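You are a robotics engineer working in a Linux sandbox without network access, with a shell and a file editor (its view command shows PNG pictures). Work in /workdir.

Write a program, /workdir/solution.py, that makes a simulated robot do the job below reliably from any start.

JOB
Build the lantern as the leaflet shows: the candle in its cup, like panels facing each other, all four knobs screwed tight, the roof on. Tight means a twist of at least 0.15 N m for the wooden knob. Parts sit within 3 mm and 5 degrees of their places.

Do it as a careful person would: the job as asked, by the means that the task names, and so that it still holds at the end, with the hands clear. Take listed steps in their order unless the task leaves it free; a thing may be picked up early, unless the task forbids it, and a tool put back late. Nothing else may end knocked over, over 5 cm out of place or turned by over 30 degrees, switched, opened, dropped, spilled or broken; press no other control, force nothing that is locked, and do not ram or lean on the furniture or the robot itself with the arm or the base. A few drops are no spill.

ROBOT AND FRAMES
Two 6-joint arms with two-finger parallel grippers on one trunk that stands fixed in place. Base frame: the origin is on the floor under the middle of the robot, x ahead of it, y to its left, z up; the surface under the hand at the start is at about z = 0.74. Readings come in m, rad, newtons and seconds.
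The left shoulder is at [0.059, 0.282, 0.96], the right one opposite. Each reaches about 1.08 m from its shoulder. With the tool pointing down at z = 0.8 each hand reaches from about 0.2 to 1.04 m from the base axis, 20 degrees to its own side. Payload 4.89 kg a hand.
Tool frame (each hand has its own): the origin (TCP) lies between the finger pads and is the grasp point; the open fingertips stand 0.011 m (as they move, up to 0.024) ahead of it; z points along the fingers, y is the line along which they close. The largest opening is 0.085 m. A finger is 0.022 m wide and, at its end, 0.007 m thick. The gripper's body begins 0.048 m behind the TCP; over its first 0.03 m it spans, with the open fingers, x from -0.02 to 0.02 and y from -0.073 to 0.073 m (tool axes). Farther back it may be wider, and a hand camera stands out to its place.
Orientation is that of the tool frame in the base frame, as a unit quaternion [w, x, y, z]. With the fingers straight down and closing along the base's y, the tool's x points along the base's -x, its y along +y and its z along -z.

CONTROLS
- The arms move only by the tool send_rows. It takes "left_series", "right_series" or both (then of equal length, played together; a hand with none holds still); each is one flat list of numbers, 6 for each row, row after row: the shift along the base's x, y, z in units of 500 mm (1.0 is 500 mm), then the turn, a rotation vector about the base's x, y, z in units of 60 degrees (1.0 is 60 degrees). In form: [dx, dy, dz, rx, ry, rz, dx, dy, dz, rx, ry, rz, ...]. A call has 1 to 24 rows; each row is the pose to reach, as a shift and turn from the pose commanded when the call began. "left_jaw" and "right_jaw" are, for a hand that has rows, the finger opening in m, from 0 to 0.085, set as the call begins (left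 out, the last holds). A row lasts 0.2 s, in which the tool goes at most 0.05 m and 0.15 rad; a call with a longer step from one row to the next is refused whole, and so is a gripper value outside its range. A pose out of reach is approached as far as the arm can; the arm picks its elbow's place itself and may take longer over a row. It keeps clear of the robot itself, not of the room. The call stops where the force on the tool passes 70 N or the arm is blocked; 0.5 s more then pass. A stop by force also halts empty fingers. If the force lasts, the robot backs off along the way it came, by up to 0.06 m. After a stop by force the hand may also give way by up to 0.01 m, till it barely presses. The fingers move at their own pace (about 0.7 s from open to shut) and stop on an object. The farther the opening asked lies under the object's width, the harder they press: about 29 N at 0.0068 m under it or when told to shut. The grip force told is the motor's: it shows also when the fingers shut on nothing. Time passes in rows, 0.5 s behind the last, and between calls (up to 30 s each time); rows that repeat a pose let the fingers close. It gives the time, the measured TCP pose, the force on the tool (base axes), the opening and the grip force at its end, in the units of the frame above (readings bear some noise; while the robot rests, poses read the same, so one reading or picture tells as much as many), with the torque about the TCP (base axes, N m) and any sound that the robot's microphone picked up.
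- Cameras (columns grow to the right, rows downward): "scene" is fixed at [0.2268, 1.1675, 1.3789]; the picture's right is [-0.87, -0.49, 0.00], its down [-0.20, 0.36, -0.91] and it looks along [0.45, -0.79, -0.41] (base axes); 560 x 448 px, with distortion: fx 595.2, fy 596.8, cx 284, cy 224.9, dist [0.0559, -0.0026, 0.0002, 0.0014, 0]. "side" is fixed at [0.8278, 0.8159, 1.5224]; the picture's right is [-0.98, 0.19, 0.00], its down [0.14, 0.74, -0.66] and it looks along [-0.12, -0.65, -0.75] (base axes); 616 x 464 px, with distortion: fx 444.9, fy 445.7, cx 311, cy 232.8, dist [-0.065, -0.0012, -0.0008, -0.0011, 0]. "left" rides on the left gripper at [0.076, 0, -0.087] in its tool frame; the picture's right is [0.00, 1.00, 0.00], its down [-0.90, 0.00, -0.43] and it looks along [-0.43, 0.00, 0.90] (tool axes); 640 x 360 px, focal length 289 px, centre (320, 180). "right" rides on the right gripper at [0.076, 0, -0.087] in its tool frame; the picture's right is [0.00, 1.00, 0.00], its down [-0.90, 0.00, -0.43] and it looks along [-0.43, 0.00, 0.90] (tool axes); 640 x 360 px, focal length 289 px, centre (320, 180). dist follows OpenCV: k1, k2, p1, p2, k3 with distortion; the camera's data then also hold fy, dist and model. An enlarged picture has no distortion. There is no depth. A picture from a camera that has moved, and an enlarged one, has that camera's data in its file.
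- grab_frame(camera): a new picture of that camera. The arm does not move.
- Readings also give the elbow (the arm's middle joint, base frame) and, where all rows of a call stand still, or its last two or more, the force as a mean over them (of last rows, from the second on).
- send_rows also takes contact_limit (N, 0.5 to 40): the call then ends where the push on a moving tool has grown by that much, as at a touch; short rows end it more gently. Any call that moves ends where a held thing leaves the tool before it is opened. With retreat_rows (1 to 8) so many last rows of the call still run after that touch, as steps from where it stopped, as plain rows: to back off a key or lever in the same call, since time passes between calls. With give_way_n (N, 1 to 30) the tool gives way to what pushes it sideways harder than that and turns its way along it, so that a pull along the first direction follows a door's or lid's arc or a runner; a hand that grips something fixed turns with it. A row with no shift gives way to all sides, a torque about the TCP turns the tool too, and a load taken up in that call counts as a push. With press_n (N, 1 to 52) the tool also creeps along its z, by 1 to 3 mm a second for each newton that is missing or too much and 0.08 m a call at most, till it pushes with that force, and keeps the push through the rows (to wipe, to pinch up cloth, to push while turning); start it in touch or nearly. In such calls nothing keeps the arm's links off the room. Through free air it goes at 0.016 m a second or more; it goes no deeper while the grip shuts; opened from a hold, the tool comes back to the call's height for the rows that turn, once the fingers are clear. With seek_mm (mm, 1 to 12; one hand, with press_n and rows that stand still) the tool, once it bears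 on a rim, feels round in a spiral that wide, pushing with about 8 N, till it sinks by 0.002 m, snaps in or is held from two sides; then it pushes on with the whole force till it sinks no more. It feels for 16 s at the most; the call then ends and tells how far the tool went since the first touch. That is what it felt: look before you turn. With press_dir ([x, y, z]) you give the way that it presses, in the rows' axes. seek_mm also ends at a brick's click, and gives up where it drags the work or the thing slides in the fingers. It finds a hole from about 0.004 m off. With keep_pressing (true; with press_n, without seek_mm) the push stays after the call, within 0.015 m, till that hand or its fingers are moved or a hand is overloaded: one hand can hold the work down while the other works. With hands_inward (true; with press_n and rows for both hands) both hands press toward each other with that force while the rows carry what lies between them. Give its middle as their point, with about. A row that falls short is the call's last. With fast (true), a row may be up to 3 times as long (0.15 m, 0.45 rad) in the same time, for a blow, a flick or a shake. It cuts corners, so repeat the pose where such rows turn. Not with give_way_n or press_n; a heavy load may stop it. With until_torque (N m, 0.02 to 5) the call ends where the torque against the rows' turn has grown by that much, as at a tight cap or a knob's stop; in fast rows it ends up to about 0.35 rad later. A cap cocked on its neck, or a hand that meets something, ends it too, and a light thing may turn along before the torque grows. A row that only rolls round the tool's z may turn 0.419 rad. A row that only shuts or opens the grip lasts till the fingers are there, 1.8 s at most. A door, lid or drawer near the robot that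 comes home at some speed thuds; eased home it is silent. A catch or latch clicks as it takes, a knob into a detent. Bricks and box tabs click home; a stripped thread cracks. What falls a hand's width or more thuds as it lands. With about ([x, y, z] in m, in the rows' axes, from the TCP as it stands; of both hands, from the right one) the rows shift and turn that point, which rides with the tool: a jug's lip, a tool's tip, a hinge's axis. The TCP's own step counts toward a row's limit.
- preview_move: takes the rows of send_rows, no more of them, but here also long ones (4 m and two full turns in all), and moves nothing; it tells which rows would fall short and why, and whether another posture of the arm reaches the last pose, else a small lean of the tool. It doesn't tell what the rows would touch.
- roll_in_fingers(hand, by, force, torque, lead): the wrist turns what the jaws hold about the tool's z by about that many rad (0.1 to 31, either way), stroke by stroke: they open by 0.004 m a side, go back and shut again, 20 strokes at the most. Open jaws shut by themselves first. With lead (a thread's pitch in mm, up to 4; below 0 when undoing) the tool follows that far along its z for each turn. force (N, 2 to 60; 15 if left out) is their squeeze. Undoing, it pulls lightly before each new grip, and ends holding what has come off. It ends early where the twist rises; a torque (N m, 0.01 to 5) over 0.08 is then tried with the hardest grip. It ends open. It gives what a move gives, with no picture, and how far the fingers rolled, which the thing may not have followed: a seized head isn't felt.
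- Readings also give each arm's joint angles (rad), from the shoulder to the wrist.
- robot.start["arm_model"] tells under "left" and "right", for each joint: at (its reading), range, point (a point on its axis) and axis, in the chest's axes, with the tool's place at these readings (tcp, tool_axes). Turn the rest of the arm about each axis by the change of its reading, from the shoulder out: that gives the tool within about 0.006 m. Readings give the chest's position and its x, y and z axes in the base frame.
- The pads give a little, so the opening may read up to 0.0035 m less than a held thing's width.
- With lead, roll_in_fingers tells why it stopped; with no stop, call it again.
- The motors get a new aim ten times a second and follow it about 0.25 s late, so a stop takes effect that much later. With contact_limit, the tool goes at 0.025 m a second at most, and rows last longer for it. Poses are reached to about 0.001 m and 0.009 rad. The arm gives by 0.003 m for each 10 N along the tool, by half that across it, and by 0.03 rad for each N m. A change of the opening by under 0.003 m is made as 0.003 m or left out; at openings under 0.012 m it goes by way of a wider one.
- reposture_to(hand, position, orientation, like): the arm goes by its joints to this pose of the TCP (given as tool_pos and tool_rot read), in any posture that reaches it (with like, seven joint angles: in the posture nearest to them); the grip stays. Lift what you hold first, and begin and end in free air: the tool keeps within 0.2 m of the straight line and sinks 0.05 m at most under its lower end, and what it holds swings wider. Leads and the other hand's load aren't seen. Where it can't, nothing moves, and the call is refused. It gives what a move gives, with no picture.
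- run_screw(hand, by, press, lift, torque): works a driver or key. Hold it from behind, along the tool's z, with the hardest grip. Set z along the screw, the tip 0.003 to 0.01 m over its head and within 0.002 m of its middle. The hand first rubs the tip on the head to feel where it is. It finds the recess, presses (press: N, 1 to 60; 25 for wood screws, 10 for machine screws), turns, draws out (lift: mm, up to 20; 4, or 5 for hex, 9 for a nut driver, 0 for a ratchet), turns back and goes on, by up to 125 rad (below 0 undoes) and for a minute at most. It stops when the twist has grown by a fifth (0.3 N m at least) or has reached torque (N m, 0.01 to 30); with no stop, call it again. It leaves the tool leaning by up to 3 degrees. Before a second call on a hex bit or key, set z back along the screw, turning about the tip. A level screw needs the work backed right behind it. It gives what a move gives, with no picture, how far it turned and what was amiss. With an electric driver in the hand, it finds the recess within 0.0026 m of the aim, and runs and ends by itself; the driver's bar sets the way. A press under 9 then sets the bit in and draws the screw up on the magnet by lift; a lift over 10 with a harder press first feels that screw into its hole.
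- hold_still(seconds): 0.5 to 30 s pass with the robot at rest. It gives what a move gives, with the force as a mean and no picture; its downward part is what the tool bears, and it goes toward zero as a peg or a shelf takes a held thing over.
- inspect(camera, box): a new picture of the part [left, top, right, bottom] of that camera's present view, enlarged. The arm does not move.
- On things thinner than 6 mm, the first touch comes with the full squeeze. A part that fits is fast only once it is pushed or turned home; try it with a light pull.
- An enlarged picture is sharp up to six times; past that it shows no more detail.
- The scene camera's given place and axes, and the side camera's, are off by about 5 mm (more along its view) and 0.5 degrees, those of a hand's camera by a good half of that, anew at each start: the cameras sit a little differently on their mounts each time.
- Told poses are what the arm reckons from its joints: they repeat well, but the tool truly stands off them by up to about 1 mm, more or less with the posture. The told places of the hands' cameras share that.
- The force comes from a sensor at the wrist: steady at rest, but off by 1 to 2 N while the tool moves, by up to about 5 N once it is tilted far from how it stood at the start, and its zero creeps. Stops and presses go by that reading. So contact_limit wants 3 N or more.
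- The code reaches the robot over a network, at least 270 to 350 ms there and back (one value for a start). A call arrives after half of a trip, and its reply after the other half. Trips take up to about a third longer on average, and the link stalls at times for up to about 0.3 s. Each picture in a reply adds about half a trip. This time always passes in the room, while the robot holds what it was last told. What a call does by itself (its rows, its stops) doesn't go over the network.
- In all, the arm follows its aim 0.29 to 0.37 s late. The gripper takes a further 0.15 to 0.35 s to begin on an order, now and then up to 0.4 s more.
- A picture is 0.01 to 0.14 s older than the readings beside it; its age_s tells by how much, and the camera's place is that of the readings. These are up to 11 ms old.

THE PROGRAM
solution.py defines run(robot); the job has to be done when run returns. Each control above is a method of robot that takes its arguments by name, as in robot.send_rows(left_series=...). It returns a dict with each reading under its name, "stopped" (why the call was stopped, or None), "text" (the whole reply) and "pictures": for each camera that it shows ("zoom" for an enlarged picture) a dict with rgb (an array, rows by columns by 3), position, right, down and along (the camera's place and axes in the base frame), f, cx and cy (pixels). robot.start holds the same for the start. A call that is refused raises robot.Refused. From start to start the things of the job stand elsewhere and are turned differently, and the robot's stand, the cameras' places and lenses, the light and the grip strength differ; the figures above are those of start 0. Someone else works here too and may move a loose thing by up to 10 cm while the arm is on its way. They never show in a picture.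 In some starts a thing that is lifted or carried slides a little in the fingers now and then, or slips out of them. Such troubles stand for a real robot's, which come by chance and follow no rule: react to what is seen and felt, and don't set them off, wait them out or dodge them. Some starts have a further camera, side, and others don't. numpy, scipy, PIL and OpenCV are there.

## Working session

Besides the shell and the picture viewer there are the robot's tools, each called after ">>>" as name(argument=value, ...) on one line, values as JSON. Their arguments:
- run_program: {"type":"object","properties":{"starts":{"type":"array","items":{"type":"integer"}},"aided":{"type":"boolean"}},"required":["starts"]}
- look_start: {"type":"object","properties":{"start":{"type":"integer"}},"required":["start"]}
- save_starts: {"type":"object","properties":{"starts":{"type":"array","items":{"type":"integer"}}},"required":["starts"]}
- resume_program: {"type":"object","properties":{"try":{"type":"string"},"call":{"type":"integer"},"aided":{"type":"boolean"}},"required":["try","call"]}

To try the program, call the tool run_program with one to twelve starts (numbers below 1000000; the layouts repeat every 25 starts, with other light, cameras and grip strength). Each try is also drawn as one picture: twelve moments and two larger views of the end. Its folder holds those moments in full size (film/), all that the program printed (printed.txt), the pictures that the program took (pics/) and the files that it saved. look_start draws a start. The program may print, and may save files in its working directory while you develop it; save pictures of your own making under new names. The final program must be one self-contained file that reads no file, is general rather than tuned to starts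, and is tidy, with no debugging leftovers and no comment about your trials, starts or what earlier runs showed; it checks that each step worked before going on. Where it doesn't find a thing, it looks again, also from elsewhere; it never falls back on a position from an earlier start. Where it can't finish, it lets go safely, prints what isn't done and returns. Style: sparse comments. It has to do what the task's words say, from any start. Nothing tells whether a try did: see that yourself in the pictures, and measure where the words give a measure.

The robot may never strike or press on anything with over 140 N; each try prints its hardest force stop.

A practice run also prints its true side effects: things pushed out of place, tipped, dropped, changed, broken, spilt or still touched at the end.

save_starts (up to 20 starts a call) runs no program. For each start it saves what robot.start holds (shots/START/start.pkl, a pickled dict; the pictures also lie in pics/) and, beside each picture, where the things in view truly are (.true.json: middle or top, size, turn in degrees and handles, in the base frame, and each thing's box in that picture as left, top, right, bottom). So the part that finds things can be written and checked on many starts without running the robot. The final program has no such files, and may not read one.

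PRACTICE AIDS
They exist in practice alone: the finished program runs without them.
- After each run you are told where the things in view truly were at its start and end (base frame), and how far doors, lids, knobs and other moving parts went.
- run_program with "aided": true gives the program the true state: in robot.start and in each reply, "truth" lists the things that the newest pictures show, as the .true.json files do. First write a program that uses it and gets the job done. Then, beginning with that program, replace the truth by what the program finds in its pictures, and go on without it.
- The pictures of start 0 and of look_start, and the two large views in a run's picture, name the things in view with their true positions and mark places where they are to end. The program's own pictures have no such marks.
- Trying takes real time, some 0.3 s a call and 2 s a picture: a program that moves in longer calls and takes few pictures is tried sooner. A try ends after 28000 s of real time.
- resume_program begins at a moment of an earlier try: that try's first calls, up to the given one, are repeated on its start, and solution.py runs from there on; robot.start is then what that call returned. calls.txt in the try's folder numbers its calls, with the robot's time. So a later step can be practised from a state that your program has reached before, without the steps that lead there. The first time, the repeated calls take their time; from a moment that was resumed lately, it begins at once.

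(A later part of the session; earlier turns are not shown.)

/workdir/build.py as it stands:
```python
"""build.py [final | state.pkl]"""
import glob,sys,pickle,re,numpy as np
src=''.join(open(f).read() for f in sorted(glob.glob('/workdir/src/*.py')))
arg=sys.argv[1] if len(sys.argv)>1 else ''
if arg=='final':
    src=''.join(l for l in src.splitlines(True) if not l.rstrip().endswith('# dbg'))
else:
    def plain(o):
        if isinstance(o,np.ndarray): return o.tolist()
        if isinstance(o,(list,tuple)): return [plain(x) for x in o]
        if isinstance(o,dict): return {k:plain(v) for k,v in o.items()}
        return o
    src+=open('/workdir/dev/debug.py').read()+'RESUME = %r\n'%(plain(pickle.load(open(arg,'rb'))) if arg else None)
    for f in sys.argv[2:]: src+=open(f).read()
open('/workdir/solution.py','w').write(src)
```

```bash
cd /workdir; cat src/c_vision.py src/d_search.py
```

```text
# ---------------------------------------------------------------- pictures and model fitting

MOUNT_SPREAD = np.array([3 * MM] * 3 + [0.3 * DEG] * 3)
RESTING = np.array([0.02, 0.02, 0.001, 0.002, 0.002, 0.3])
PERCHED = np.array([0.02, 0.02, 0.004, 0.06, 0.06, 0.3])


def tint(rgb):
    return np.log(rgb + 12)


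class View:
    """A hand camera's picture, with the tool's pose and the camera's true place on the tool."""

    def __init__(self, picture, mount, opening):
        told = np.eye(4)
        told[:3, :3] = Rotation.from_matrix(np.c_[picture["right"], picture["down"], picture["along"]]).as_matrix()
        told[:3, 3] = picture["position"]
        self.tool = told @ inv(MOUNT)
        self.mount = mount
        self.fingers = fingers(round(max(opening, 0) / MM))
        self.f = picture["f"]
        self.centre = np.array([picture["cx"], picture["cy"]]) - 0.5
        self.size = np.array(picture["rgb"].shape[1::-1])
        image = cv2.GaussianBlur(picture["rgb"].astype(np.float32), (0, 0), 0.8)
        self.image = (256 * image).astype(np.uint16)
        self.edges, self.noise = self.find_edges(image)

    @property
    def camera(self):
        return self.tool @ self.mount

    def in_tool(self):
        """The same picture, with the tool's frame for the world."""
        view = copy.copy(self)
        view.tool = np.eye(4)
        return view

    def project(self, points):
        q = apply(inv(self.camera), points)
        return q[..., :2] / np.maximum(q[..., 2:], 1e-4) * self.f + self.centre

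    def scale(self, point):
        """Pixels to the metre at this point."""
        return self.f / max(apply(inv(self.camera), point)[2], 0.02)

    def shows(self, pixels, border=3):
        return (pixels > border).all(-1) & (pixels < self.size - 1 - border).all(-1)

    def read(self, pixels):
        grid = pixels.reshape(len(pixels), -1, 2).astype(np.float32)
        out = np.vstack([cv2.remap(self.image, grid[k:k + 30000], None, cv2.INTER_LINEAR, borderMode=cv2.BORDER_REPLICATE)
                         for k in range(0, len(grid), 30000)])
        return out.reshape(*pixels.shape[:-1], 3) / np.float32(256)

    def find_edges(self, image):
        """Thin edges as unit vectors of twice their normal's angle, and the noise in the gradient."""
        gx, gy = (cv2.Sobel(image, cv2.CV_32F, *d, scale=1 / 8) for d in ((1, 0), (0, 1)))
        double = np.dstack([dot(gx, gx) - dot(gy, gy), 2 * dot(gx, gy)])
        power = norm(double) + 1e-6
        noise = max(1.0, 3 * float(np.sqrt(np.quantile(power[::4, ::4], 0.3))))
        angle = np.arctan2(double[..., 1], double[..., 0]) / 2
        x, y = np.meshgrid(*(np.arange(n, dtype=np.float32) for n in self.size))
        ridge = np.ones(power.shape, bool)
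        for s in (-1, 1):
            ridge &= power >= cv2.remap(power, x + s * np.cos(angle), y + s * np.sin(angle), cv2.INTER_LINEAR)
        return (double * (127 * ridge / (power + 4 * noise ** 2))[..., None]).round().astype(np.int8), noise

    def free_of_gripper(self):
        free = np.ones(self.image.shape[:2], np.uint8)
        for solid in self.fingers.solids:
            corners = self.project(apply(self.tool, solid)).clip(-2e4, 2e4)
            cv2.fillConvexPoly(free, cv2.convexHull(corners.astype(np.int32)), 0)
        return cv2.erode(free, np.ones((2 * int(self.f / 100) + 1,) * 2, np.uint8))

    def bare(self):
        """The pixels that show empty table top, and the table's colour."""
        colours = tint(cv2.GaussianBlur(self.image / np.float32(256), (0, 0), 0.8))
        slope = np.sqrt(sum(cv2.Sobel(colours, cv2.CV_32F, *d, scale=1 / 8) ** 2 for d in ((1, 0), (0, 1))).mean(2))
        smooth = (slope < max(0.012, 4 * np.quantile(slope[::4, ::4], 0.1))) * self.free_of_gripper
        count, labels, stats, _ = cv2.connectedComponentsWithStats(cv2.erode(smooth, np.ones((3, 3))), connectivity=4)
        pixels = self.project(grid(0.5, 0.01) * [0.4, 1, 1] + [0.85, 0, TABLE])
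        x, y = pixels[self.shows(pixels)].astype(int).T
        votes = np.bincount(labels[y, x], minlength=count) * (np.arange(count) > 0)
        table = np.median(colours[labels == votes.argmax()][::7], axis=0)
        bare = np.zeros(count, np.uint8)
        for label in np.flatnonzero((stats[:, 4] > 1500) & (votes > 0)):
            bare[label] = np.std(np.median(colours[labels == label][::7], axis=0) - table) < 0.02
        return bare[labels], table

    def lookup(self, mask, points):
        pixels = self.project(points)
        x, y = np.moveaxis(np.round(pixels).clip(0, self.size - 1).astype(int), -1, 0)
        return self.shows(pixels) & (mask[y, x] > 0)

    def normals(self, points, tangents):
        along = self.project(points + 1e-4 * tangents) - self.project(points)
        return along[:, ::-1] * [1, -1] / np.maximum(norm(along), 1e-9)[:, None]

    def nearest_edges(self, pixels, normals, reach):
        """Distance along each normal to the best edge, and how clear that edge is (0 to 1)."""
        steps = np.arange(-2 * np.ceil(reach) - 3, 2 * np.ceil(reach) + 4) / 2
        tangents = normals[:, ::-1] * [1, -1]
        grid = (pixels[:, None, None] + steps[:, None, None] * normals[:, None, None]
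                + np.arange(-2, 3)[:, None] * tangents[:, None, None])
        profile = self.read(grid).mean(2)
        slope = norm(profile[:, 2:] - profile[:, :-2])
        before, here, after = slope[:, :-2], slope[:, 1:-1], slope[:, 2:]
        steps = steps[2:-2]
        merit = (here >= after) * (here > before) * here / (here + 6 * self.noise) * np.exp(-(steps / reach) ** 2)
        best = np.arange(len(pixels)), merit.argmax(1)
        before, here, after = before[best], here[best], after[best]
        distance = steps[best[1]] + 0.25 * ((before - after) / np.minimum(before - 2 * here + after, -1e-6)).clip(-1, 1)
        return distance, (merit[best] > 0) * here ** 2 / (here ** 2 + (1.5 * self.noise) ** 2)


@functools.lru_cache(20)
def edge_field(view, blur, masked):
    """A view's edges spread over some pixels, in bytes about 128; the third channel tells where the picture counts."""
    free = view.free_of_gripper.copy() if masked else np.ones_like(view.free_of_gripper)
    free[[0, -1]] = free[:, [0, -1]] = 0
    spread = cv2.GaussianBlur((view.edges * free[..., None]).astype(np.float32), (0, 0), blur) * float(2.5 * blur / 127)
    return (np.dstack([spread * (free / np.maximum(norm(spread), 1))[..., None], free]) * 127 + 128.5).astype(np.uint8)


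def in_line(eye, middle, radius, others):
    """Those of the others that may come between the eye and a ball."""
    if not others:
        return []
    sight, toward = middle - eye, np.array([apply(T, shape.middle) for shape, T in others]) - eye
    shares = (toward @ sight / (sight @ sight)).clip(0, 1)
    misses = 0.8 * norm(toward - np.outer(shares, sight)) - radius * shares
    return [body for body, miss in zip(others, misses) if miss < body[0].radius]


def visible_outline(view, shape, T, others):
    eye = view.camera[:3, 3]
    points, tangents = shape.outline(apply(inv(T), eye))
    world = apply(T, points)
    seen = view.shows(view.project(world))
    for other, P in in_line(eye, apply(T, shape.middle), shape.radius, others + [(view.fingers, view.tool)] * (shape is not PADS)):
        back = inv(P)
        seen[seen] = ~other.hides(apply(back, eye), apply(back, world[seen]), 0.7 * MM)
    return points[seen], tangents[seen]


def edge_support(view, points, tangents, shifts, blur, masked):
    """Summed edge response, and the number of points that count, for each shift of an outline."""
    field = edge_field(view, 2 ** (round(2 * np.log2(max(blur, 0.8))) / 2), masked)
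    nx, ny = view.normals(points + shifts.mean(0), tangents).T.astype(np.float32)
    back = inv(view.camera)
    a, b = apply(back, points).astype(np.float32), (shifts @ back[:3, :3].T).astype(np.float32)
    zoom = np.float32(view.f) / np.maximum(a[:, 2] + b[:, 2:], np.float32(0.01))
    u, v = ((a[:, k] + b[:, k:k + 1]) * zoom + np.float32(view.centre[k]) for k in (0, 1))
    found = cv2.remap(field, u, v, cv2.INTER_LINEAR, borderValue=(128, 128, 128)) - np.float32(128)
    return (found[..., 0] @ (nx * nx - ny * ny) + found[..., 1] @ (2 * nx * ny)) / 127, found[..., 2].sum(1) / 127


def best_guess(views, shape, guesses, shifts, step, others, masked=True):
    """Of all the guessed poses, each under all the shifts, the one that most edges agree with, and its merit."""
    best, most = guesses[0], -np.inf
    for T in guesses:
        support, count = np.zeros(len(shifts)), np.zeros(len(shifts))
        for view in views:
            points, tangents = visible_outline(view, shape, T, others)
            if len(points) > 4:
                thin = slice(None, None, 1 + len(points) // 300)
                s, n = edge_support(view, apply(T, points[thin]), tangents[thin] @ T[:3, :3].T, shifts,
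                                    0.6 * step * view.scale(apply(T, shape.middle)), masked)
                support += s
                count += n
        merit = support / np.maximum(count, max(0.7 * count.max(), 0.2 * min(len(shape.points), 300) * len(views)))
        if merit.max() > most:
            best, most = shift(*shifts[merit.argmax()]) @ T, merit.max()
    return best, most


def grid(reach, step, a=(1, 0, 0), b=(0, 1, 0)):
    ticks = np.arange(-round(reach / step), round(reach / step) + 1) * step
    return (ticks[:, None, None] * np.asarray(a) + ticks[:, None] * np.asarray(b)).reshape(-1, 3)


class Matches:
    """Edge points of a shape, each with the line in the picture that it was found on."""

    def __init__(self, view, shape, T, others, reach):
        self.view = view
        self.points, tangents = visible_outline(view, shape, T, others)
        if not len(self.points):
            return
        world = apply(T, self.points)
        pixels = view.project(world)
        self.normals = view.normals(world, tangents @ T[:3, :3].T)
        reach = max(2.0, reach * view.scale(world.mean(0)))
        distance, self.clear = view.nearest_edges(pixels, self.normals, reach)
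        self.lines = (pixels * self.normals).sum(1) + distance
        self.width = reach / 2

    def equations(self, T):
        """Residuals (pixels), their weights, and their change with the point's place."""
        camera = self.view.camera
        world = apply(T, self.points)
        q = apply(inv(camera), world)
        residual = self.lines - (self.view.project(world) * self.normals).sum(1)
        slope = np.c_[self.normals, -(self.normals * q[:, :2]).sum(1) / q[:, 2]] * self.view.f / q[:, 2:]
        return residual, self.clear / (1 + (residual / self.width) ** 2) ** 2, slope @ camera[:3, :3].T, world


class Fit:
    """A shape's pose, fitted to the edges in some views; quality is the share of its edges found."""

    def __init__(self, views, shape, T, spread=RESTING, others=(), reach=1.5 * MM, prior=None):
        prior = T if prior is None else prior
        stiffness = np.diag(spread ** -2.0)
        stiffness[3:, 3:] += (not shape.period) * 1e6 * np.outer(T[:3, 2], T[:3, 2])
        self.pose, self.quality, self.count = T, 0.0, 0
        for share in (1, 0.7, 0.45, 0.3, 0.2):
            self.matches = [m for m in (Matches(v, shape, self.pose, list(others), share * reach) for v in views)
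                            if len(m.points)]
            if not self.matches:
                return
            for _ in range(3):
                A, b = stiffness.copy(), stiffness @ offset(self.pose, prior)
                for match in self.matches:
                    residual, weight, slope, world = match.equations(self.pose)
                    J = np.c_[slope, np.cross(world - self.pose[:3, 3], slope)]
                    A += J.T @ (J * weight[:, None]) / 2
                    b += J.T @ (weight * residual) / 2
                self.pose = moved(self.pose, np.linalg.solve(A, b))
        for match in self.matches:
            match.trust = match.equations(self.pose)[1]
        weights = np.concatenate([m.trust for m in self.matches])
        self.quality, self.count = weights.mean(), len(weights)


def locate(views, shape, T, reach, swing, others=(), spread=RESTING):
    """Fits a shape that lies within reach (m) and swing (rad) of pose T, at that height."""
    others = list(others)
    step = max(reach / 14, 0.6 * MM, 0.8 / max(v.scale(T[:3, 3]) for v in views))
    while True:
        width = max(norm(shape.vertices[:, :2]).max(), shape.radius * np.sin(lean(T)))
        turns = round(swing * width / step / 1.5)
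        guesses = [spun(T, shape.middle, k * swing / max(turns, 1) * UP) for k in range(-turns, turns + 1)]
        T = best_guess(views, shape, guesses, grid(reach, step), step, others)[0]
        if step <= 1.5 * MM:
            return Fit(views, shape, T, spread, others, 1.5 * step + 0.5 * MM)
        reach, swing, step = 2 * step, min(swing, 3 * step / width), max(step / 3, 1.2 * MM)


def calibrate(mount, groups):
    """Corrects a camera's mount (in place) from groups of fits; each group saw one thing at rest."""
    poses = [fits[0].pose for fits, _, _ in groups]
    size = 6 + 6 * len(groups)
    for width in (30, 10, 4, 2, 1.5, 1.5):
        A, b = np.zeros((size, size)), np.zeros(size)
        A[:6, :6] = np.diag(MOUNT_SPREAD ** -2.0)
        b[:6] = A[:6, :6] @ offset(mount, MOUNT)
        for k, (fits, prior, spread) in enumerate(groups):
            own = np.arange(6 + 6 * k, 12 + 6 * k)
            A[own, own] = spread ** -2.0
            b[own] = spread ** -2.0 * offset(poses[k], prior)
            both = np.r_[0:6, own]
            for fit in fits:
                for match in fit.matches:
                    residual, _, slope, world = match.equations(poses[k])
                    weight = match.trust / (1 + (residual / width) ** 2) * 30 / max(match.trust.sum(), 30)
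                    tool, eye = match.view.tool[:3, :3], match.view.camera[:3, 3]
                    J = np.c_[-slope @ tool, -np.cross(world - eye, slope) @ tool,
                              slope, np.cross(world - poses[k][:3, 3], slope)]
                    A[np.ix_(both, both)] += J.T @ (J * weight[:, None])
                    b[both] += J.T @ (weight * residual)
        change = np.linalg.solve(A, b)
        mount[:] = moved(mount, change[:6])
        poses = [moved(T, change[6 + 6 * k:12 + 6 * k]) for k, T in enumerate(poses)]
    return poses


def fit_pads(views):
    """Finds the open pads in the hand's own pictures, as a group for calibrate."""
    views = [v.in_tool() for v in views]
    spread = np.array([3 * MM] * 3 + [0.3 * DEG] * 3)
    guesses = [best_guess(views, PADS, [shift(z=z)], grid(13 * MM, 0.6 * MM), 0.6 * MM, [], masked=False)[0]
               for z in np.arange(-12, 13, 1.5) * MM]
    best = max((Fit(views, PADS, T, spread, reach=0.8 * MM) for T in guesses), key=lambda fit: fit.quality)
    return [Fit(views, PADS, best.pose, spread, reach=0.6 * MM)], np.eye(4), np.array([0.1 * MM] * 3 + [0.002] * 3)


# ---------------------------------------------------------------- finding things

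CELL = 3 * MM
CELLS = np.dstack(np.meshgrid(np.arange(0.45, 1.35, CELL), np.arange(-0.9, 0.9, CELL), [TABLE], indexing="ij"))
TINT_AXES = np.array([[1, 1, 1], [3, 0, -3], [-1.5, 3, -1.5]]) / 3
TINT_SPREAD = np.array([0.35, 0.07, 0.04])
TILTS = [pose(turn=turn) for turn in np.vstack([np.zeros(3), ring(9 * DEG, 0, 6), ring(18 * DEG, 0, 12)])]
CUBE = box(*[(0, -1, 1)] * 3)


def likeness(view, kind, rgb):
    if kind.colour is None:
        return 1.0
    return np.exp(-0.5 * norm(((tint(rgb) - view.bare[1]) @ TINT_AXES.T - kind.colour) / TINT_SPREAD) ** 2)


def colour_match(views, kind, T, others):
    """How well the colour inside a shape's outline suits its kind (0 to 1)."""
    shape, shares = kind.role.shape, []
    for view in views:
        points = visible_outline(view, shape, T, others)[0]
        if len(points) > 10:
            pixels = view.project(apply(T, shape.middle + 0.8 * (points - shape.middle)))
            shares.append(likeness(view, kind, np.median(view.read(pixels), axis=0)))
    return np.median(shares) if shares else 0.0


def score(views, kind, fit, others):
    """How surely a fit shows a thing of this kind, from its edges and its colour."""
    shown = min(1, fit.count / (0.6 * len(kind.shape.points)))
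    return fit.quality * shown * np.sqrt(colour_match(views, kind, fit.pose, others))


def footprint(shape, T):
    """The bounding lines of a shape's shadow on the table."""
    return ConvexHull(apply(T, shape.vertices)[:, :2]).equations


def outside(lines, points):
    return (points[..., :2] @ lines[:, :2].T + lines[:, 2]).max(-1)


def clear_views(views, point, others, most=5):
    """The nearest views in which nothing hides this point."""
    def clear(view):
        eye = view.camera[:3, 3]
        return view.lookup(view.free_of_gripper, point) and not any(
            shape.hides(apply(inv(T), eye), apply(inv(T), [point]), 0)[0] for shape, T in in_line(eye, point, 0, others))

    return list(itertools.islice(filter(clear, sorted(views, key=lambda view: -view.scale(point))), most))


def flame_first(views, T, others):
    """The pose of a lying candle, turned end for end if the yellow flame shows at its other end."""
    end_for_end = site(z=CANDLE_HEIGHT) @ rot_y(np.pi)

    def yellowness(P):
        flame = apply(P, np.outer(CANDLE_HEIGHT + np.array([4, 6, 8]), UP * MM))
        seen = clear_views(views, flame[1], others + [(CANDLE.shape, P @ end_for_end)])
        return np.median([((tint(v.read(v.project(flame))) - v.bare[1]) @ TINT_AXES[1]).max() for v in seen] or 0.2)

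    return max(T, T @ end_for_end, key=yellowness)


class Survey:
    """Views of the whole table, where in them it is bare, and for each kind what may be one, with its score."""

    def __init__(self, views):
        self.views = views
        self.candidates = collections.defaultdict(list)
        bare = sum(v.lookup(v.bare[0], CELLS).astype(int) for v in views)
        rows, columns = (np.flatnonzero((bare >= 2).sum(axis) > 0.15 / CELL) for axis in (1, 0))
        self.corners = CELLS[rows[0], columns[0], :2] - 4 * MM, CELLS[rows[-1], columns[-1], :2] + 4 * MM
        self.room = ndimage.distance_transform_edt(bare == 0) * CELL
        self.room[((CELLS[..., :2] < self.corners[0]) | (CELLS[..., :2] > self.corners[1])).any(-1)] = 0

    def spots(self, kind, rest, stride, others):
        """The cells where a thing may lie: not bare, not taken by another, and of its colour."""
        inner = -footprint(kind.shape, rest)[:, 2].max()
        spots = CELLS[::stride, ::stride][self.room[::stride, ::stride] > 0.8 * inner]
        for other in others:
            spots = spots[outside(footprint(*other), spots) > 0.5 * inner]
        if len(spots) and stride == 1:
            middles = spots + apply(rest, kind.shape.middle)
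            suits = [likeness(v, kind, v.read(v.project(middles))) * v.lookup(v.free_of_gripper, middles)
                     for v in self.views]
            spots = spots[np.sort(suits, axis=0)[-2] > 0.3]
        return spots

    def search(self, kind, rests, others, tries):
        """The best fits of a kind in any of these resting poses; each has a score from edges and colour."""
        shape, guesses = kind.shape, []
        for rest, period in rests:
            width = norm(apply(rest, shape.vertices)[:, :2]).max()
            stride = 1 + (width > 0.08) + (width > 0.2)
            spots = self.spots(kind, rest, stride, others)
            tiles = np.floor(spots[:, :2] / (0.04 * stride)) @ [1000, 1]
            turns = np.linspace(0, period, 1 + int(period * width / (1.6 * stride * CELL)), endpoint=False)
            for tile in np.unique(tiles):
                middle = spots[tiles == tile].mean(0)
                near = clear_views(self.views, middle + apply(rest, shape.middle), others)
                if len(near) > 1:
                    poses = [shift(*middle) @ rot_z(turn) @ rest for turn in turns]
                    T, merit = best_guess(near, shape, poses, spots[tiles == tile] - middle, stride * CELL, others)
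                    guesses.append((merit * np.sqrt(colour_match(near, kind, T, others)), T, near,
                                    1.5 * stride * CELL / width * (period > 0)))
        fits = []
        for _, T, near, swing in sorted(guesses, key=lambda guess: -guess[0]):
            if len(fits) < tries and not any(fit.score > 0.4 and gap(shape, T, shape, fit.pose) < -3 * MM for fit in fits):
                if kind is LEAFLET:
                    near, along = self.views, np.outer(np.arange(-0.2, 0.2, 0.004), T[:3, 1])
                    T = best_guess(near, shape, [locate(near, shape, T, 6 * MM, swing).pose], along, 0.006, [])[0]
                fits.append(locate(near, shape, T, 4 * MM, swing, others))
                fits[-1].score = score(near, kind, fits[-1], others)
        return fits

    def search_near(self, kind, place, others, tries=12):
        """The best fits of a kind round a place, where it may lean on other things or lie on top of them."""
        shape, guesses, fits = kind.shape, [], []
        tops = {round(apply(T, solid)[:, 2].max(), 2) for body, T in others for solid in body.solids
                if outside(footprint(body, T), place) < 0.09 and body is not LEAFLET.shape}
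        step = np.clip(shape.radius / 12, 3 * MM, 6 * MM)
        for level in tops | {TABLE}:
            middle = np.r_[place[:2], level]
            views = clear_views(self.views, middle + 0.02 * UP, others, 4) or clear_views(self.views, middle, [], 4)
            for (rest, period), tilt in itertools.product(kind.upright + kind.tipped, TILTS[:1 + 18 * (step > 3 * MM)]):
                width = norm(apply(rest, shape.vertices)[:, :2]).max()
                turns = np.linspace(0, period, 1 + int(period * width / (2.2 * step)), endpoint=False)
                poses = [shift(*middle) @ kind.resting(tilt @ rot_z(turn) @ rest) for turn in turns]
                T, merit = best_guess(views, shape, poses, grid(0.06, step), step, [])
                if all(gap(shape, T, *body) > -8 * MM for body in others):
                    guesses.append((merit * np.sqrt(colour_match(views, kind, T, others)), T))
        for _, T in sorted(guesses, key=lambda guess: -guess[0])[:tries]:
            views = clear_views(self.views, apply(T, shape.middle), others) or clear_views(self.views, T[:3, 3], [])
            for share in (0.7, 0.4, 0.25):
                poses = [spun(T, shape.middle, share * 1.5 * step / shape.radius * turn) for turn in CUBE]
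                T = best_guess(views, shape, poses, share * step * box(*[range(-2, 3)] * 3), share * step, others)[0]
            fits.append(Fit(views, shape, T, PERCHED, others, 2.5 * MM))
            fits[-1].score = score(views, kind, fits[-1], others)
        return fits
```

```bash
cd /workdir; cat > dev/mkinj.py <<'EOF'
"""mkinj.py first last out : random mid-carry drops"""
import sys, numpy as np
a,b,out=int(sys.argv[1]),int(sys.argv[2]),sys.argv[3]
n=int(sys.argv[4]) if len(sys.argv)>4 else 3
parts=[('cup',1),('candle',1)]+[('post',k) for k in (1,2,3,4)]+[(p,k) for p in ('arched panel','crossed panel') for k in (1,2)]+[('top frame',1)]+[('knob',k) for k in (1,2,3,4)]+[('roof',1)]
with open(out,'w') as f:
    f.write('INJECT = {\n')
    for s in range(a,b+1):
        d=np.random.default_rng(s)
        ev=[(*parts[k],round(float(d.uniform(0.03,0.95)),2),int(d.choice([0,0,10,20])),int(d.integers(360))) for k in sorted(d.choice(len(parts),n,replace=False))]
        f.write(f' {s}: {ev},\n')
    f.write('}\n')
EOF
python3 dev/mkinj.py 76 85 exp/inj3.py; cat exp/inj3.py; python3 build.py '' exp/inj3.py
```

```text
INJECT = {
 76: [('arched panel', 2, 0.69, 10, 341), ('knob', 2, 0.31, 0, 100), ('roof', 1, 0.92, 10, 319)],
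 77: [('cup', 1, 0.34, 0, 348), ('top frame', 1, 0.39, 0, 117), ('knob', 1, 0.11, 20, 328)],
 78: [('post', 2, 0.8, 10, 12), ('arched panel', 1, 0.55, 0, 122), ('top frame', 1, 0.33, 0, 235)],
 79: [('candle', 1, 0.06, 20, 220), ('knob', 3, 0.15, 0, 54), ('knob', 4, 0.37, 0, 265)],
 80: [('cup', 1, 0.58, 0, 89), ('knob', 1, 0.24, 10, 1), ('knob', 2, 0.74, 10, 83)],
 81: [('cup', 1, 0.59, 20, 64), ('arched panel', 1, 0.49, 0, 84), ('roof', 1, 0.12, 0, 202)],
 82: [('top frame', 1, 0.93, 0, 249), ('knob', 4, 0.89, 0, 197), ('roof', 1, 0.31, 0, 97)],
 83: [('post', 3, 0.31, 10, 146), ('crossed panel', 1, 0.26, 0, 16), ('top frame', 1, 0.4, 20, 94)],
 84: [('post', 1, 0.84, 10, 120), ('crossed panel', 2, 0.71, 0, 173), ('top frame', 1, 0.29, 10, 329)],
 85: [('cup', 1, 0.47, 0, 1), ('crossed panel', 2, 0.76, 20, 17), ('knob', 4, 0.64, 0, 210)],
}
```

>>> run_program(starts=[76,77,78,79,80,81,82,83,84,85])

```text
start 76: the program ran to its end; ended at 869 s after 347 calls; force stops 0; side effects: none; picture: runs/030_start76/film.png
truly, at the start (base frame, m): lantern base middle [0.883, -0.095, 0.815], turned -161.0 degrees; candle cup middle [0.704, -0.111, 0.749], turned -156.0 degrees; flameless candle middle [0.823, -0.286, 0.778], turned 63.0 degrees; corner post middle [0.847, 0.253, 0.795], turned -117.0 degrees; corner post middle [0.747, 0.197, 0.795], turned -91.0 degrees; corner post middle [1.016, 0.235, 0.795], turned -70.0 degrees; corner post middle [0.85, 0.3, 0.795], turned -61.0 degrees; arched panel middle [0.812, 0.115, 0.799], turned -90.0 degrees; crossed panel middle [0.854, 0.115, 0.799], turned -90.0 degrees; arched panel middle [0.896, 0.115, 0.799], turned -90.0 degrees; crossed panel middle [0.938, 0.115, 0.799], turned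 -90.0 degrees; top frame middle [1.115, -0.509, 0.746], turned 7.0 degrees; lantern roof middle [0.846, -0.586, 0.771], turned -152.0 degrees; wooden knob middle [1.052, -0.247, 0.753], turned -13.0 degrees; wooden knob middle [0.815, -0.46, 0.753], turned -136.0 degrees; wooden knob middle [0.962, -0.248, 0.753], turned 59.0 degrees
truly, at the end (base frame, m): lantern base middle [0.732, -0.015, 0.815], turned -117.0 degrees; candle cup middle [0.731, -0.015, 0.771], turned 178.0 degrees; flameless candle middle [0.731, -0.016, 0.804], turned 66.0 degrees; corner post middle [0.756, -0.088, 0.817], turned -117.0 degrees; corner post middle [0.659, -0.039, 0.817], turned -117.0 degrees; corner post middle [0.805, 0.009, 0.817], turned -118.0 degrees; corner post middle [0.707, 0.058, 0.817], turned -27.0 degrees; arched panel middle [0.706, -0.063, 0.819], turned -26.0 degrees; crossed panel middle [0.854, 0.115, 0.799], turned -90.0 degrees; arched panel middle [0.748, 0.089, 0.797], turned -64.0 degrees; crossed panel middle [0.938, 0.115, 0.799], turned -90.0 degrees; top frame middle [1.115, -0.509, 0.746], turned 7.0 degrees; lantern roof middle [0.846, -0.586, 0.771], turned -152.0 degrees; wooden knob middle [1.052, -0.247, 0.753], turned -13.0 degrees; wooden knob middle [0.815, -0.46, 0.753], turned -136.0 degrees; wooden knob middle [0.962, -0.248, 0.753], turned 59.0 degrees
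Setback: the arched panel slipped out of the fingers
Not found yet: arched panel
Not found yet: arched panel
Not found yet: arched panel
Giving up: the arched panel cannot be found
Not done - arched panel: not built in (1); crossed panel: not built in (2); top frame: not built in (1); knob: not built in (4); roof: not built in (1)

start 77: the program ran to its end; ended at 2028 s after 600 calls; force stops 0; side effects: none; picture: runs/030_start77/film.png
truly, at the start (base frame, m): lantern base middle [0.917, 0.08, 0.815], turned 168.0 degrees; candle cup middle [0.668, -0.286, 0.749], turned -2.0 degrees; flameless candle middle [0.718, -0.061, 0.778], turned -159.0 degrees; corner post middle [0.91, 0.353, 0.795], turned -88.0 degrees; corner post middle [0.689, 0.455, 0.795], turned -86.0 degrees; corner post middle [0.818, 0.424, 0.795], turned -111.0 degrees; corner post middle [1.01, 0.481, 0.795], turned -82.0 degrees; arched panel middle [0.762, 0.265, 0.799], turned -90.0 degrees; crossed panel middle [0.804, 0.265, 0.799], turned -90.0 degrees; arched panel middle [0.846, 0.265, 0.799], turned -90.0 degrees; crossed panel middle [0.888, 0.265, 0.799], turned -90.0 degrees; top frame middle [0.947, -0.188, 0.746], turned 153.0 degrees; lantern roof middle [0.899, -0.363, 0.771], turned 179.0 degrees; wooden knob middle [0.666, -0.397, 0.753], turned -111.0 degrees; wooden knob middle [0.958, -0.476, 0.753], turned -16.0 degrees; wooden knob middle [0.768, -0.256, 0.753], turned -168.0 degrees
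truly, at the end (base frame, m): lantern base middle [0.684, 0.106, 0.815], turned 129.0 degrees; candle cup middle [0.684, 0.106, 0.771], turned 24.0 degrees; flameless candle middle [0.684, 0.106, 0.804], turned -129.0 degrees; corner post middle [0.76, 0.099, 0.817], turned -140.0 degrees; corner post middle [0.676, 0.03, 0.817], turned -140.0 degrees; corner post middle [0.608, 0.114, 0.817], turned -140.0 degrees; corner post middle [0.692, 0.182, 0.817], turned -141.0 degrees; arched panel middle [0.642, 0.072, 0.819], turned -51.0 degrees; crossed panel middle [0.649, 0.149, 0.819], turned 39.0 degrees; arched panel middle [0.726, 0.14, 0.819], turned -51.0 degrees; crossed panel middle [0.718, 0.065, 0.819], turned -141.0 degrees; top frame middle [0.685, 0.106, 0.878], turned -141.0 degrees; lantern roof middle [0.685, 0.105, 0.908], turned -141.0 degrees; wooden knob middle [0.608, 0.114, 0.897], turned -173.0 degrees; wooden knob middle [0.692, 0.182, 0.897], turned 94.0 degrees; wooden knob middle [0.676, 0.03, 0.897], turned -38.0 degrees
Setback: the cup slipped out of the fingers
Setback: the top frame slipped out of the fingers
Setback: the knob slipped out of the fingers
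The lantern is built.

start 78: the program ran to its end; ended at 2459 s after 1281 calls; force stops 0; side effects: none; picture: runs/030_start78/film.png
truly, at the start (base frame, m): lantern base middle [0.778, 0.018, 0.815], turned 142.0 degrees; candle cup middle [0.954, 0.017, 0.749], turned 74.0 degrees; flameless candle middle [0.66, -0.413, 0.778], turned 71.0 degrees; corner post middle [0.656, 0.279, 0.795], turned -114.0 degrees; corner post middle [0.938, 0.325, 0.795], turned -98.0 degrees; corner post middle [1.0, 0.374, 0.795], turned -47.0 degrees; corner post middle [0.768, 0.392, 0.795], turned -78.0 degrees; arched panel middle [0.762, 0.215, 0.799], turned -90.0 degrees; crossed panel middle [0.804, 0.215, 0.799], turned -90.0 degrees; arched panel middle [0.846, 0.215, 0.799], turned -90.0 degrees; crossed panel middle [0.888, 0.215, 0.799], turned -90.0 degrees; top frame middle [0.934, -0.238, 0.746], turned -99.0 degrees; lantern roof middle [0.868, -0.47, 0.771], turned -41.0 degrees; wooden knob middle [0.794, -0.371, 0.753], turned -178.0 degrees; wooden knob middle [0.763, -0.323, 0.753], turned -33.0 degrees; wooden knob middle [0.712, -0.249, 0.753], turned -75.0 degrees
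truly, at the end (base frame, m): lantern base middle [0.72, 0.013, 0.815], turned 143.0 degrees; candle cup middle [0.958, 0.016, 0.749], turned 75.0 degrees; flameless candle middle [0.66, -0.413, 0.778], turned 71.0 degrees; corner post middle [0.656, 0.279, 0.795], turned -114.0 degrees; corner post middle [0.938, 0.325, 0.795], turned -98.0 degrees; corner post middle [1.0, 0.374, 0.795], turned -47.0 degrees; corner post middle [0.768, 0.392, 0.795], turned -78.0 degrees; arched panel middle [0.762, 0.215, 0.799], turned -90.0 degrees; crossed panel middle [0.804, 0.215, 0.799], turned -90.0 degrees; arched panel middle [0.846, 0.215, 0.799], turned -90.0 degrees; crossed panel middle [0.888, 0.215, 0.799], turned -90.0 degrees; top frame middle [0.934, -0.238, 0.746], turned -99.0 degrees; lantern roof middle [0.868, -0.47, 0.771], turned -41.0 degrees; wooden knob middle [0.794, -0.371, 0.753], turned -178.0 degrees; wooden knob middle [0.763, -0.323, 0.753], turned -33.0 degrees; wooden knob middle [0.712, -0.249, 0.753], turned -75.0 degrees
Setback: the cup does not go in
Setback: the cup does not go in
Setback: the cup does not go in
Setback: the cup does not go in
Not done - cup: not built in (1); candle: not built in (1); post: not built in (4); arched panel: not built in (2); crossed panel: not built in (2); top frame: not built in (1); knob: not built in (4); roof: not built in (1)

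start 79: the program ran to its end; ended at 529 s after 213 calls; force stops 0; side effects: none; picture: runs/030_start79/film.png
truly, at the start (base frame, m): lantern base middle [0.747, 0.156, 0.815], turned -72.0 degrees; candle cup middle [0.716, -0.383, 0.749], turned -9.0 degrees; flameless candle middle [0.898, 0.107, 0.778], turned -93.0 degrees; corner post middle [0.762, 0.452, 0.795], turned -78.0 degrees; corner post middle [0.845, 0.495, 0.795], turned -61.0 degrees; corner post middle [0.982, 0.341, 0.795], turned -68.0 degrees; corner post middle [0.99, 0.459, 0.795], turned -47.0 degrees; arched panel middle [0.762, 0.315, 0.799], turned -90.0 degrees; crossed panel middle [0.804, 0.315, 0.799], turned -90.0 degrees; arched panel middle [0.846, 0.315, 0.799], turned -90.0 degrees; crossed panel middle [0.888, 0.315, 0.799], turned -90.0 degrees; top frame middle [0.753, -0.067, 0.746], turned 154.0 degrees; lantern roof middle [0.772, -0.27, 0.771], turned 149.0 degrees; wooden knob middle [0.9, 0.021, 0.753], turned -97.0 degrees; wooden knob middle [0.903, -0.236, 0.753], turned -102.0 degrees; wooden knob middle [0.946, -0.408, 0.753], turned 143.0 degrees
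truly, at the end (base frame, m): lantern base middle [0.675, 0.119, 0.815], turned -50.0 degrees; candle cup middle [0.675, 0.12, 0.771], turned 17.0 degrees; flameless candle middle [0.897, 0.052, 0.761], turned -32.0 degrees; corner post middle [0.762, 0.452, 0.795], turned -78.0 degrees; corner post middle [0.845, 0.495, 0.795], turned -61.0 degrees; corner post middle [0.982, 0.341, 0.795], turned -68.0 degrees; corner post middle [0.99, 0.459, 0.795], turned -47.0 degrees; arched panel middle [0.762, 0.315, 0.799], turned -90.0 degrees; crossed panel middle [0.804, 0.315, 0.799], turned -90.0 degrees; arched panel middle [0.846, 0.315, 0.799], turned -90.0 degrees; crossed panel middle [0.888, 0.315, 0.799], turned -90.0 degrees; top frame middle [0.753, -0.067, 0.746], turned 154.0 degrees; lantern roof middle [0.772, -0.27, 0.771], turned 149.0 degrees; wooden knob middle [0.911, 0.012, 0.753], turned -111.0 degrees; wooden knob middle [0.903, -0.236, 0.753], turned -102.0 degrees; wooden knob middle [0.946, -0.408, 0.753], turned 143.0 degrees
Setback: the candle is not where it was
Setback: the candle slipped out of the fingers
Setback: no way is clear to move the candle
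Setback: no way is clear to move the candle
Not done - candle: not built in (1); post: not built in (4); arched panel: not built in (2); crossed panel: not built in (2); top frame: not built in (1); knob: not built in (4); roof: not built in (1)

start 80: the program ran to its end; ended at 2093 s after 722 calls; force stops 0; side effects: ln knob2 on the floor; picture: runs/030_start80/film.png
truly, at the start (base frame, m): lantern base middle [0.86, -0.068, 0.815], turned 1.0 degrees; candle cup middle [0.665, -0.061, 0.749], turned 149.0 degrees; flameless candle middle [0.747, -0.275, 0.778], turned 81.0 degrees; corner post middle [0.654, 0.222, 0.795], turned -99.0 degrees; corner post middle [0.906, 0.413, 0.795], turned -126.0 degrees; corner post middle [0.954, 0.234, 0.795], turned -113.0 degrees; corner post middle [1.024, 0.377, 0.795], turned -64.0 degrees; arched panel middle [0.762, 0.165, 0.799], turned -90.0 degrees; crossed panel middle [0.804, 0.165, 0.799], turned -90.0 degrees; arched panel middle [0.846, 0.165, 0.799], turned -90.0 degrees; crossed panel middle [0.888, 0.165, 0.799], turned -90.0 degrees; top frame middle [0.908, -0.337, 0.746], turned 97.0 degrees; lantern roof middle [0.967, -0.545, 0.771], turned -122.0 degrees; wooden knob middle [0.807, -0.548, 0.753], turned 45.0 degrees; wooden knob middle [0.801, -0.465, 0.753], turned 0.0 degrees; wooden knob middle [0.79, -0.342, 0.753], turned -133.0 degrees
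truly, at the end (base frame, m): lantern base middle [0.712, -0.02, 0.815], turned -17.0 degrees; candle cup middle [0.712, -0.019, 0.771], turned 143.0 degrees; flameless candle middle [0.712, -0.018, 0.804], turned 109.0 degrees; corner post middle [0.779, 0.017, 0.817], turned -107.0 degrees; corner post middle [0.675, 0.048, 0.817], turned 164.0 degrees; corner post middle [0.748, -0.087, 0.817], turned -107.0 degrees; corner post middle [0.645, -0.056, 0.817], turned -106.0 degrees; arched panel middle [0.727, 0.033, 0.819], turned 164.0 degrees; crossed panel middle [0.661, -0.004, 0.819], turned 73.0 degrees; arched panel middle [0.697, -0.071, 0.819], turned -17.0 degrees; crossed panel middle [0.764, -0.035, 0.819], turned -106.0 degrees; top frame middle [0.713, -0.019, 0.878], turned 163.0 degrees; lantern roof middle [0.967, -0.545, 0.771], turned -122.0 degrees; wooden knob middle [0.779, 0.016, 0.897], turned 179.0 degrees; wooden knob middle [0.676, 0.047, 0.897], turned 44.0 degrees; wooden knob middle [0.574, 0.012, 0.012], turned -132.0 degrees
Setback: the cup slipped out of the fingers
Setback: the knob slipped out of the fingers
Setback: the knob slipped out of the fingers
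Not found yet: knob
Not found yet: knob
Not found yet: knob
Setback: no knob is found
Not found yet: knob
Not found yet: knob
Not found yet: knob
Giving up: the knob cannot be found
Not done - knob: not built in (1); roof: not built in (1)

start 81: the program ran to its end; ended at 1931 s after 608 calls; force stops 0; side effects: none; picture: runs/030_start81/film.png
truly, at the start (base frame, m): lantern base middle [0.812, -0.051, 0.815], turned -1.0 degrees; candle cup middle [0.649, -0.173, 0.749], turned -96.0 degrees; flameless candle middle [0.961, -0.314, 0.778], turned -77.0 degrees; corner post middle [0.687, 0.23, 0.795], turned -61.0 degrees; corner post middle [0.812, 0.231, 0.795], turned -119.0 degrees; corner post middle [0.82, 0.285, 0.795], turned -68.0 degrees; corner post middle [0.891, 0.211, 0.795], turned -61.0 degrees; arched panel middle [0.762, 0.115, 0.799], turned -90.0 degrees; crossed panel middle [0.804, 0.115, 0.799], turned -90.0 degrees; arched panel middle [0.846, 0.115, 0.799], turned -90.0 degrees; crossed panel middle [0.888, 0.115, 0.799], turned -90.0 degrees; top frame middle [0.806, -0.27, 0.746], turned 9.0 degrees; lantern roof middle [1.09, -0.298, 0.771], turned 54.0 degrees; wooden knob middle [0.705, -0.416, 0.753], turned -44.0 degrees; wooden knob middle [0.956, -0.473, 0.753], turned -29.0 degrees; wooden knob middle [0.673, -0.259, 0.753], turned 63.0 degrees
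truly, at the end (base frame, m): lantern base middle [0.693, -0.053, 0.815], turned -31.0 degrees; candle cup middle [0.693, -0.053, 0.771], turned -75.0 degrees; flameless candle middle [0.693, -0.052, 0.804], turned -62.0 degrees; corner post middle [0.619, -0.072, 0.817], turned -31.0 degrees; corner post middle [0.767, -0.033, 0.817], turned -120.0 degrees; corner post middle [0.674, 0.022, 0.817], turned -121.0 degrees; corner post middle [0.713, -0.126, 0.817], turned -121.0 degrees; arched panel middle [0.665, -0.098, 0.819], turned -31.0 degrees; crossed panel middle [0.646, -0.025, 0.819], turned -121.0 degrees; arched panel middle [0.721, -0.006, 0.819], turned -31.0 degrees; crossed panel middle [0.74, -0.079, 0.819], turned -120.0 degrees; top frame middle [0.693, -0.052, 0.878], turned 59.0 degrees; lantern roof middle [0.694, -0.051, 0.908], turned 59.0 degrees; wooden knob middle [0.767, -0.034, 0.897], turned 73.0 degrees; wooden knob middle [0.674, 0.021, 0.897], turned 72.0 degrees; wooden knob middle [0.712, -0.127, 0.897], turned 117.0 degrees
Setback: the cup slipped out of the fingers
Setback: the arched panel slipped out of the fingers
Setback: the roof slipped out of the fingers
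The lantern is built.

start 82: the program ran to its end; ended at 2115 s after 646 calls; force stops 0; side effects: none; picture: runs/030_start82/film.png
truly, at the start (base frame, m): lantern base middle [0.873, -0.095, 0.815], turned -15.0 degrees; candle cup middle [0.72, -0.02, 0.749], turned -87.0 degrees; flameless candle middle [0.975, -0.241, 0.778], turned -65.0 degrees; corner post middle [0.74, 0.27, 0.795], turned -92.0 degrees; corner post middle [0.743, 0.223, 0.795], turned -100.0 degrees; corner post middle [0.909, 0.263, 0.795], turned -73.0 degrees; corner post middle [0.814, 0.328, 0.795], turned -114.0 degrees; arched panel middle [0.762, 0.115, 0.799], turned -90.0 degrees; crossed panel middle [0.804, 0.115, 0.799], turned -90.0 degrees; arched panel middle [0.846, 0.115, 0.799], turned -90.0 degrees; crossed panel middle [0.888, 0.115, 0.799], turned -90.0 degrees; top frame middle [0.844, -0.308, 0.746], turned -79.0 degrees; lantern roof middle [1.121, -0.459, 0.771], turned 147.0 degrees; wooden knob middle [0.672, -0.179, 0.753], turned 179.0 degrees; wooden knob middle [0.884, -0.443, 0.753], turned -56.0 degrees; wooden knob middle [0.649, -0.33, 0.753], turned 133.0 degrees
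truly, at the end (base frame, m): lantern base middle [0.687, -0.054, 0.815], turned -7.0 degrees; candle cup middle [0.688, -0.054, 0.771], turned -37.0 degrees; flameless candle middle [0.688, -0.055, 0.804], turned -57.0 degrees; corner post middle [0.747, -0.007, 0.817], turned -8.0 degrees; corner post middle [0.641, 0.007, 0.817], turned -97.0 degrees; corner post middle [0.734, -0.114, 0.817], turned -98.0 degrees; corner post middle [0.627, -0.1, 0.817], turned 172.0 degrees; arched panel middle [0.694, 0.0, 0.819], turned 172.0 degrees; crossed panel middle [0.634, -0.046, 0.819], turned 83.0 degrees; arched panel middle [0.68, -0.107, 0.819], turned 173.0 degrees; crossed panel middle [0.741, -0.061, 0.819], turned -97.0 degrees; top frame middle [0.687, -0.053, 0.878], turned -97.0 degrees; lantern roof middle [0.686, -0.053, 0.908], turned 173.0 degrees; wooden knob middle [0.748, -0.007, 0.897], turned -174.0 degrees; wooden knob middle [0.734, -0.114, 0.897], turned -132.0 degrees; wooden knob middle [0.641, 0.007, 0.897], turned -84.0 degrees
Setback: the top frame slipped out of the fingers
Setback: the knob slipped out of the fingers
Setback: the roof slipped out of the fingers
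The lantern is built.

start 83: the program ran to its end; ended at 2346 s after 1116 calls; force stops 0; side effects: none; picture: runs/030_start83/film.png
truly, at the start (base frame, m): lantern base middle [0.779, -0.054, 0.815], turned 147.0 degrees; candle cup middle [0.878, -0.597, 0.749], turned -118.0 degrees; flameless candle middle [0.642, -0.36, 0.778], turned 83.0 degrees; corner post middle [0.731, 0.212, 0.795], turned -103.0 degrees; corner post middle [0.743, 0.298, 0.795], turned -109.0 degrees; corner post middle [0.934, 0.253, 0.795], turned -66.0 degrees; corner post middle [0.876, 0.333, 0.795], turned -58.0 degrees; arched panel middle [0.762, 0.115, 0.799], turned -90.0 degrees; crossed panel middle [0.804, 0.115, 0.799], turned -90.0 degrees; arched panel middle [0.846, 0.115, 0.799], turned -90.0 degrees; crossed panel middle [0.888, 0.115, 0.799], turned -90.0 degrees; top frame middle [0.818, -0.273, 0.746], turned -95.0 degrees; lantern roof middle [0.73, -0.453, 0.771], turned 59.0 degrees; wooden knob middle [1.046, -0.291, 0.753], turned 0.0 degrees; wooden knob middle [0.915, -0.389, 0.753], turned 30.0 degrees; wooden knob middle [0.682, -0.264, 0.753], turned 1.0 degrees
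truly, at the end (base frame, m): lantern base middle [0.7, -0.074, 0.815], turned 138.0 degrees; candle cup middle [0.7, -0.074, 0.771], turned -101.0 degrees; flameless candle middle [0.7, -0.074, 0.804], turned 101.0 degrees; corner post middle [0.696, 0.002, 0.817], turned -132.0 degrees; corner post middle [0.623, -0.079, 0.817], turned -132.0 degrees; corner post middle [0.776, -0.07, 0.817], turned -132.0 degrees; corner post middle [0.703, -0.151, 0.817], turned 50.0 degrees; arched panel middle [0.663, -0.115, 0.819], turned -42.0 degrees; crossed panel middle [0.887, -0.033, 0.786], turned -133.0 degrees; arched panel middle [0.735, -0.034, 0.819], turned -42.0 degrees; crossed panel middle [0.66, -0.038, 0.819], turned 48.0 degrees; top frame middle [0.818, -0.273, 0.746], turned -95.0 degrees; lantern roof middle [0.73, -0.453, 0.771], turned 59.0 degrees; wooden knob middle [1.046, -0.291, 0.753], turned 0.0 degrees; wooden knob middle [0.915, -0.389, 0.753], turned 30.0 degrees; wooden knob middle [0.682, -0.264, 0.753], turned 1.0 degrees
Setback: the post slipped out of the fingers
Setback: the crossed panel slipped out of the fingers
Setback: the crossed panel does not go in
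Setback: the crossed panel does not go in
Setback: the crossed panel does not go in
Setback: the crossed panel does not go in
Not done - crossed panel: not built in (1); top frame: not built in (1); knob: not built in (4); roof: not built in (1)

start 84: the program ran to its end; ended at 924 s after 367 calls; force stops 0; side effects: ln post0 on the floor; picture: runs/030_start84/film.png
truly, at the start (base frame, m): lantern base middle [0.756, 0.032, 0.815], turned -131.0 degrees; candle cup middle [0.931, -0.086, 0.749], turned 158.0 degrees; flameless candle middle [0.675, -0.494, 0.778], turned -29.0 degrees; corner post middle [0.756, 0.339, 0.795], turned -71.0 degrees; corner post middle [0.917, 0.302, 0.795], turned -90.0 degrees; corner post middle [0.813, 0.36, 0.795], turned -122.0 degrees; corner post middle [0.959, 0.317, 0.795], turned -76.0 degrees; arched panel middle [0.762, 0.215, 0.799], turned -90.0 degrees; crossed panel middle [0.804, 0.215, 0.799], turned -90.0 degrees; arched panel middle [0.846, 0.215, 0.799], turned -90.0 degrees; crossed panel middle [0.888, 0.215, 0.799], turned -90.0 degrees; top frame middle [0.839, -0.259, 0.746], turned -50.0 degrees; lantern roof middle [0.876, -0.437, 0.771], turned 119.0 degrees; wooden knob middle [0.966, -0.482, 0.753], turned -89.0 degrees; wooden knob middle [0.635, -0.219, 0.753], turned -176.0 degrees; wooden knob middle [1.093, -0.292, 0.753], turned 77.0 degrees
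truly, at the end (base frame, m): lantern base middle [0.732, 0.023, 0.815], turned -126.0 degrees; candle cup middle [0.732, 0.024, 0.771], turned 152.0 degrees; flameless candle middle [0.732, 0.024, 0.804], turned 10.0 degrees; corner post middle [0.729, -0.174, 0.012], turned 19.0 degrees; corner post middle [0.744, -0.052, 0.817], turned -126.0 degrees; corner post middle [0.657, 0.011, 0.817], turned -126.0 degrees; corner post middle [0.807, 0.035, 0.817], turned -126.0 degrees; arched panel middle [0.762, 0.215, 0.799], turned -90.0 degrees; crossed panel middle [0.804, 0.215, 0.799], turned -90.0 degrees; arched panel middle [0.846, 0.215, 0.799], turned -90.0 degrees; crossed panel middle [0.888, 0.215, 0.799], turned -90.0 degrees; top frame middle [0.839, -0.259, 0.746], turned -50.0 degrees; lantern roof middle [0.876, -0.437, 0.771], turned 119.0 degrees; wooden knob middle [0.966, -0.482, 0.753], turned -89.0 degrees; wooden knob middle [0.635, -0.219, 0.753], turned -176.0 degrees; wooden knob middle [1.093, -0.292, 0.753], turned 77.0 degrees
Setback: the post slipped out of the fingers
Setback: no way is clear to move the post
Setback: no way is clear to move the post
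Setback: no way is clear to move the post
Setback: no way is clear to move the post
Not done - post: not built in (1); arched panel: not built in (2); crossed panel: not built in (2); top frame: not built in (1); knob: not built in (4); roof: not built in (1)

start 85: the program ran to its end; ended at 1403 s after 573 calls; force stops 0; side effects: none; picture: runs/030_start85/film.png
truly, at the start (base frame, m): lantern base middle [0.697, -0.032, 0.815], turned 178.0 degrees; candle cup middle [0.669, -0.356, 0.749], turned 76.0 degrees; flameless candle middle [0.773, -0.372, 0.778], turned 58.0 degrees; corner post middle [0.731, 0.375, 0.795], turned -102.0 degrees; corner post middle [0.816, 0.362, 0.795], turned -81.0 degrees; corner post middle [0.888, 0.33, 0.795], turned -94.0 degrees; corner post middle [0.84, 0.425, 0.795], turned -48.0 degrees; arched panel middle [0.762, 0.215, 0.799], turned -90.0 degrees; crossed panel middle [0.804, 0.215, 0.799], turned -90.0 degrees; arched panel middle [0.846, 0.215, 0.799], turned -90.0 degrees; crossed panel middle [0.888, 0.215, 0.799], turned -90.0 degrees; top frame middle [0.911, -0.092, 0.746], turned 113.0 degrees; lantern roof middle [0.818, -0.498, 0.771], turned -88.0 degrees; wooden knob middle [0.933, -0.513, 0.753], turned -154.0 degrees; wooden knob middle [0.871, -0.412, 0.753], turned -81.0 degrees; wooden knob middle [0.73, -0.162, 0.753], turned -53.0 degrees
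truly, at the end (base frame, m): lantern base middle [0.697, -0.032, 0.815], turned 178.0 degrees; candle cup middle [0.697, -0.033, 0.771], turned 91.0 degrees; flameless candle middle [0.697, -0.033, 0.804], turned 71.0 degrees; corner post middle [0.753, 0.02, 0.817], turned -94.0 degrees; corner post middle [0.644, 0.023, 0.817], turned -92.0 degrees; corner post middle [0.749, -0.089, 0.817], turned 178.0 degrees; corner post middle [0.641, -0.085, 0.817], turned -92.0 degrees; arched panel middle [0.698, 0.022, 0.819], turned 178.0 degrees; crossed panel middle [0.642, -0.031, 0.819], turned 88.0 degrees; arched panel middle [0.694, -0.086, 0.819], turned 178.0 degrees; crossed panel middle [0.737, 0.413, 0.743], turned -105.0 degrees; top frame middle [0.911, -0.092, 0.746], turned 113.0 degrees; lantern roof middle [0.818, -0.498, 0.771], turned -88.0 degrees; wooden knob middle [0.933, -0.513, 0.753], turned -154.0 degrees; wooden knob middle [0.871, -0.412, 0.753], turned -81.0 degrees; wooden knob middle [0.73, -0.162, 0.753], turned -53.0 degrees
Setback: the cup slipped out of the fingers
Setback: the post slipped out of the fingers
Setback: the post slipped out of the fingers
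Setback: the crossed panel slipped out of the fingers
Setback: the crossed panel is not where it was
Setback: the crossed panel is not where it was
Setback: the crossed panel is not where it was
Not done - crossed panel: not built in (1); top frame: not built in (1); knob: not built in (4); roof: not built in (1)
```

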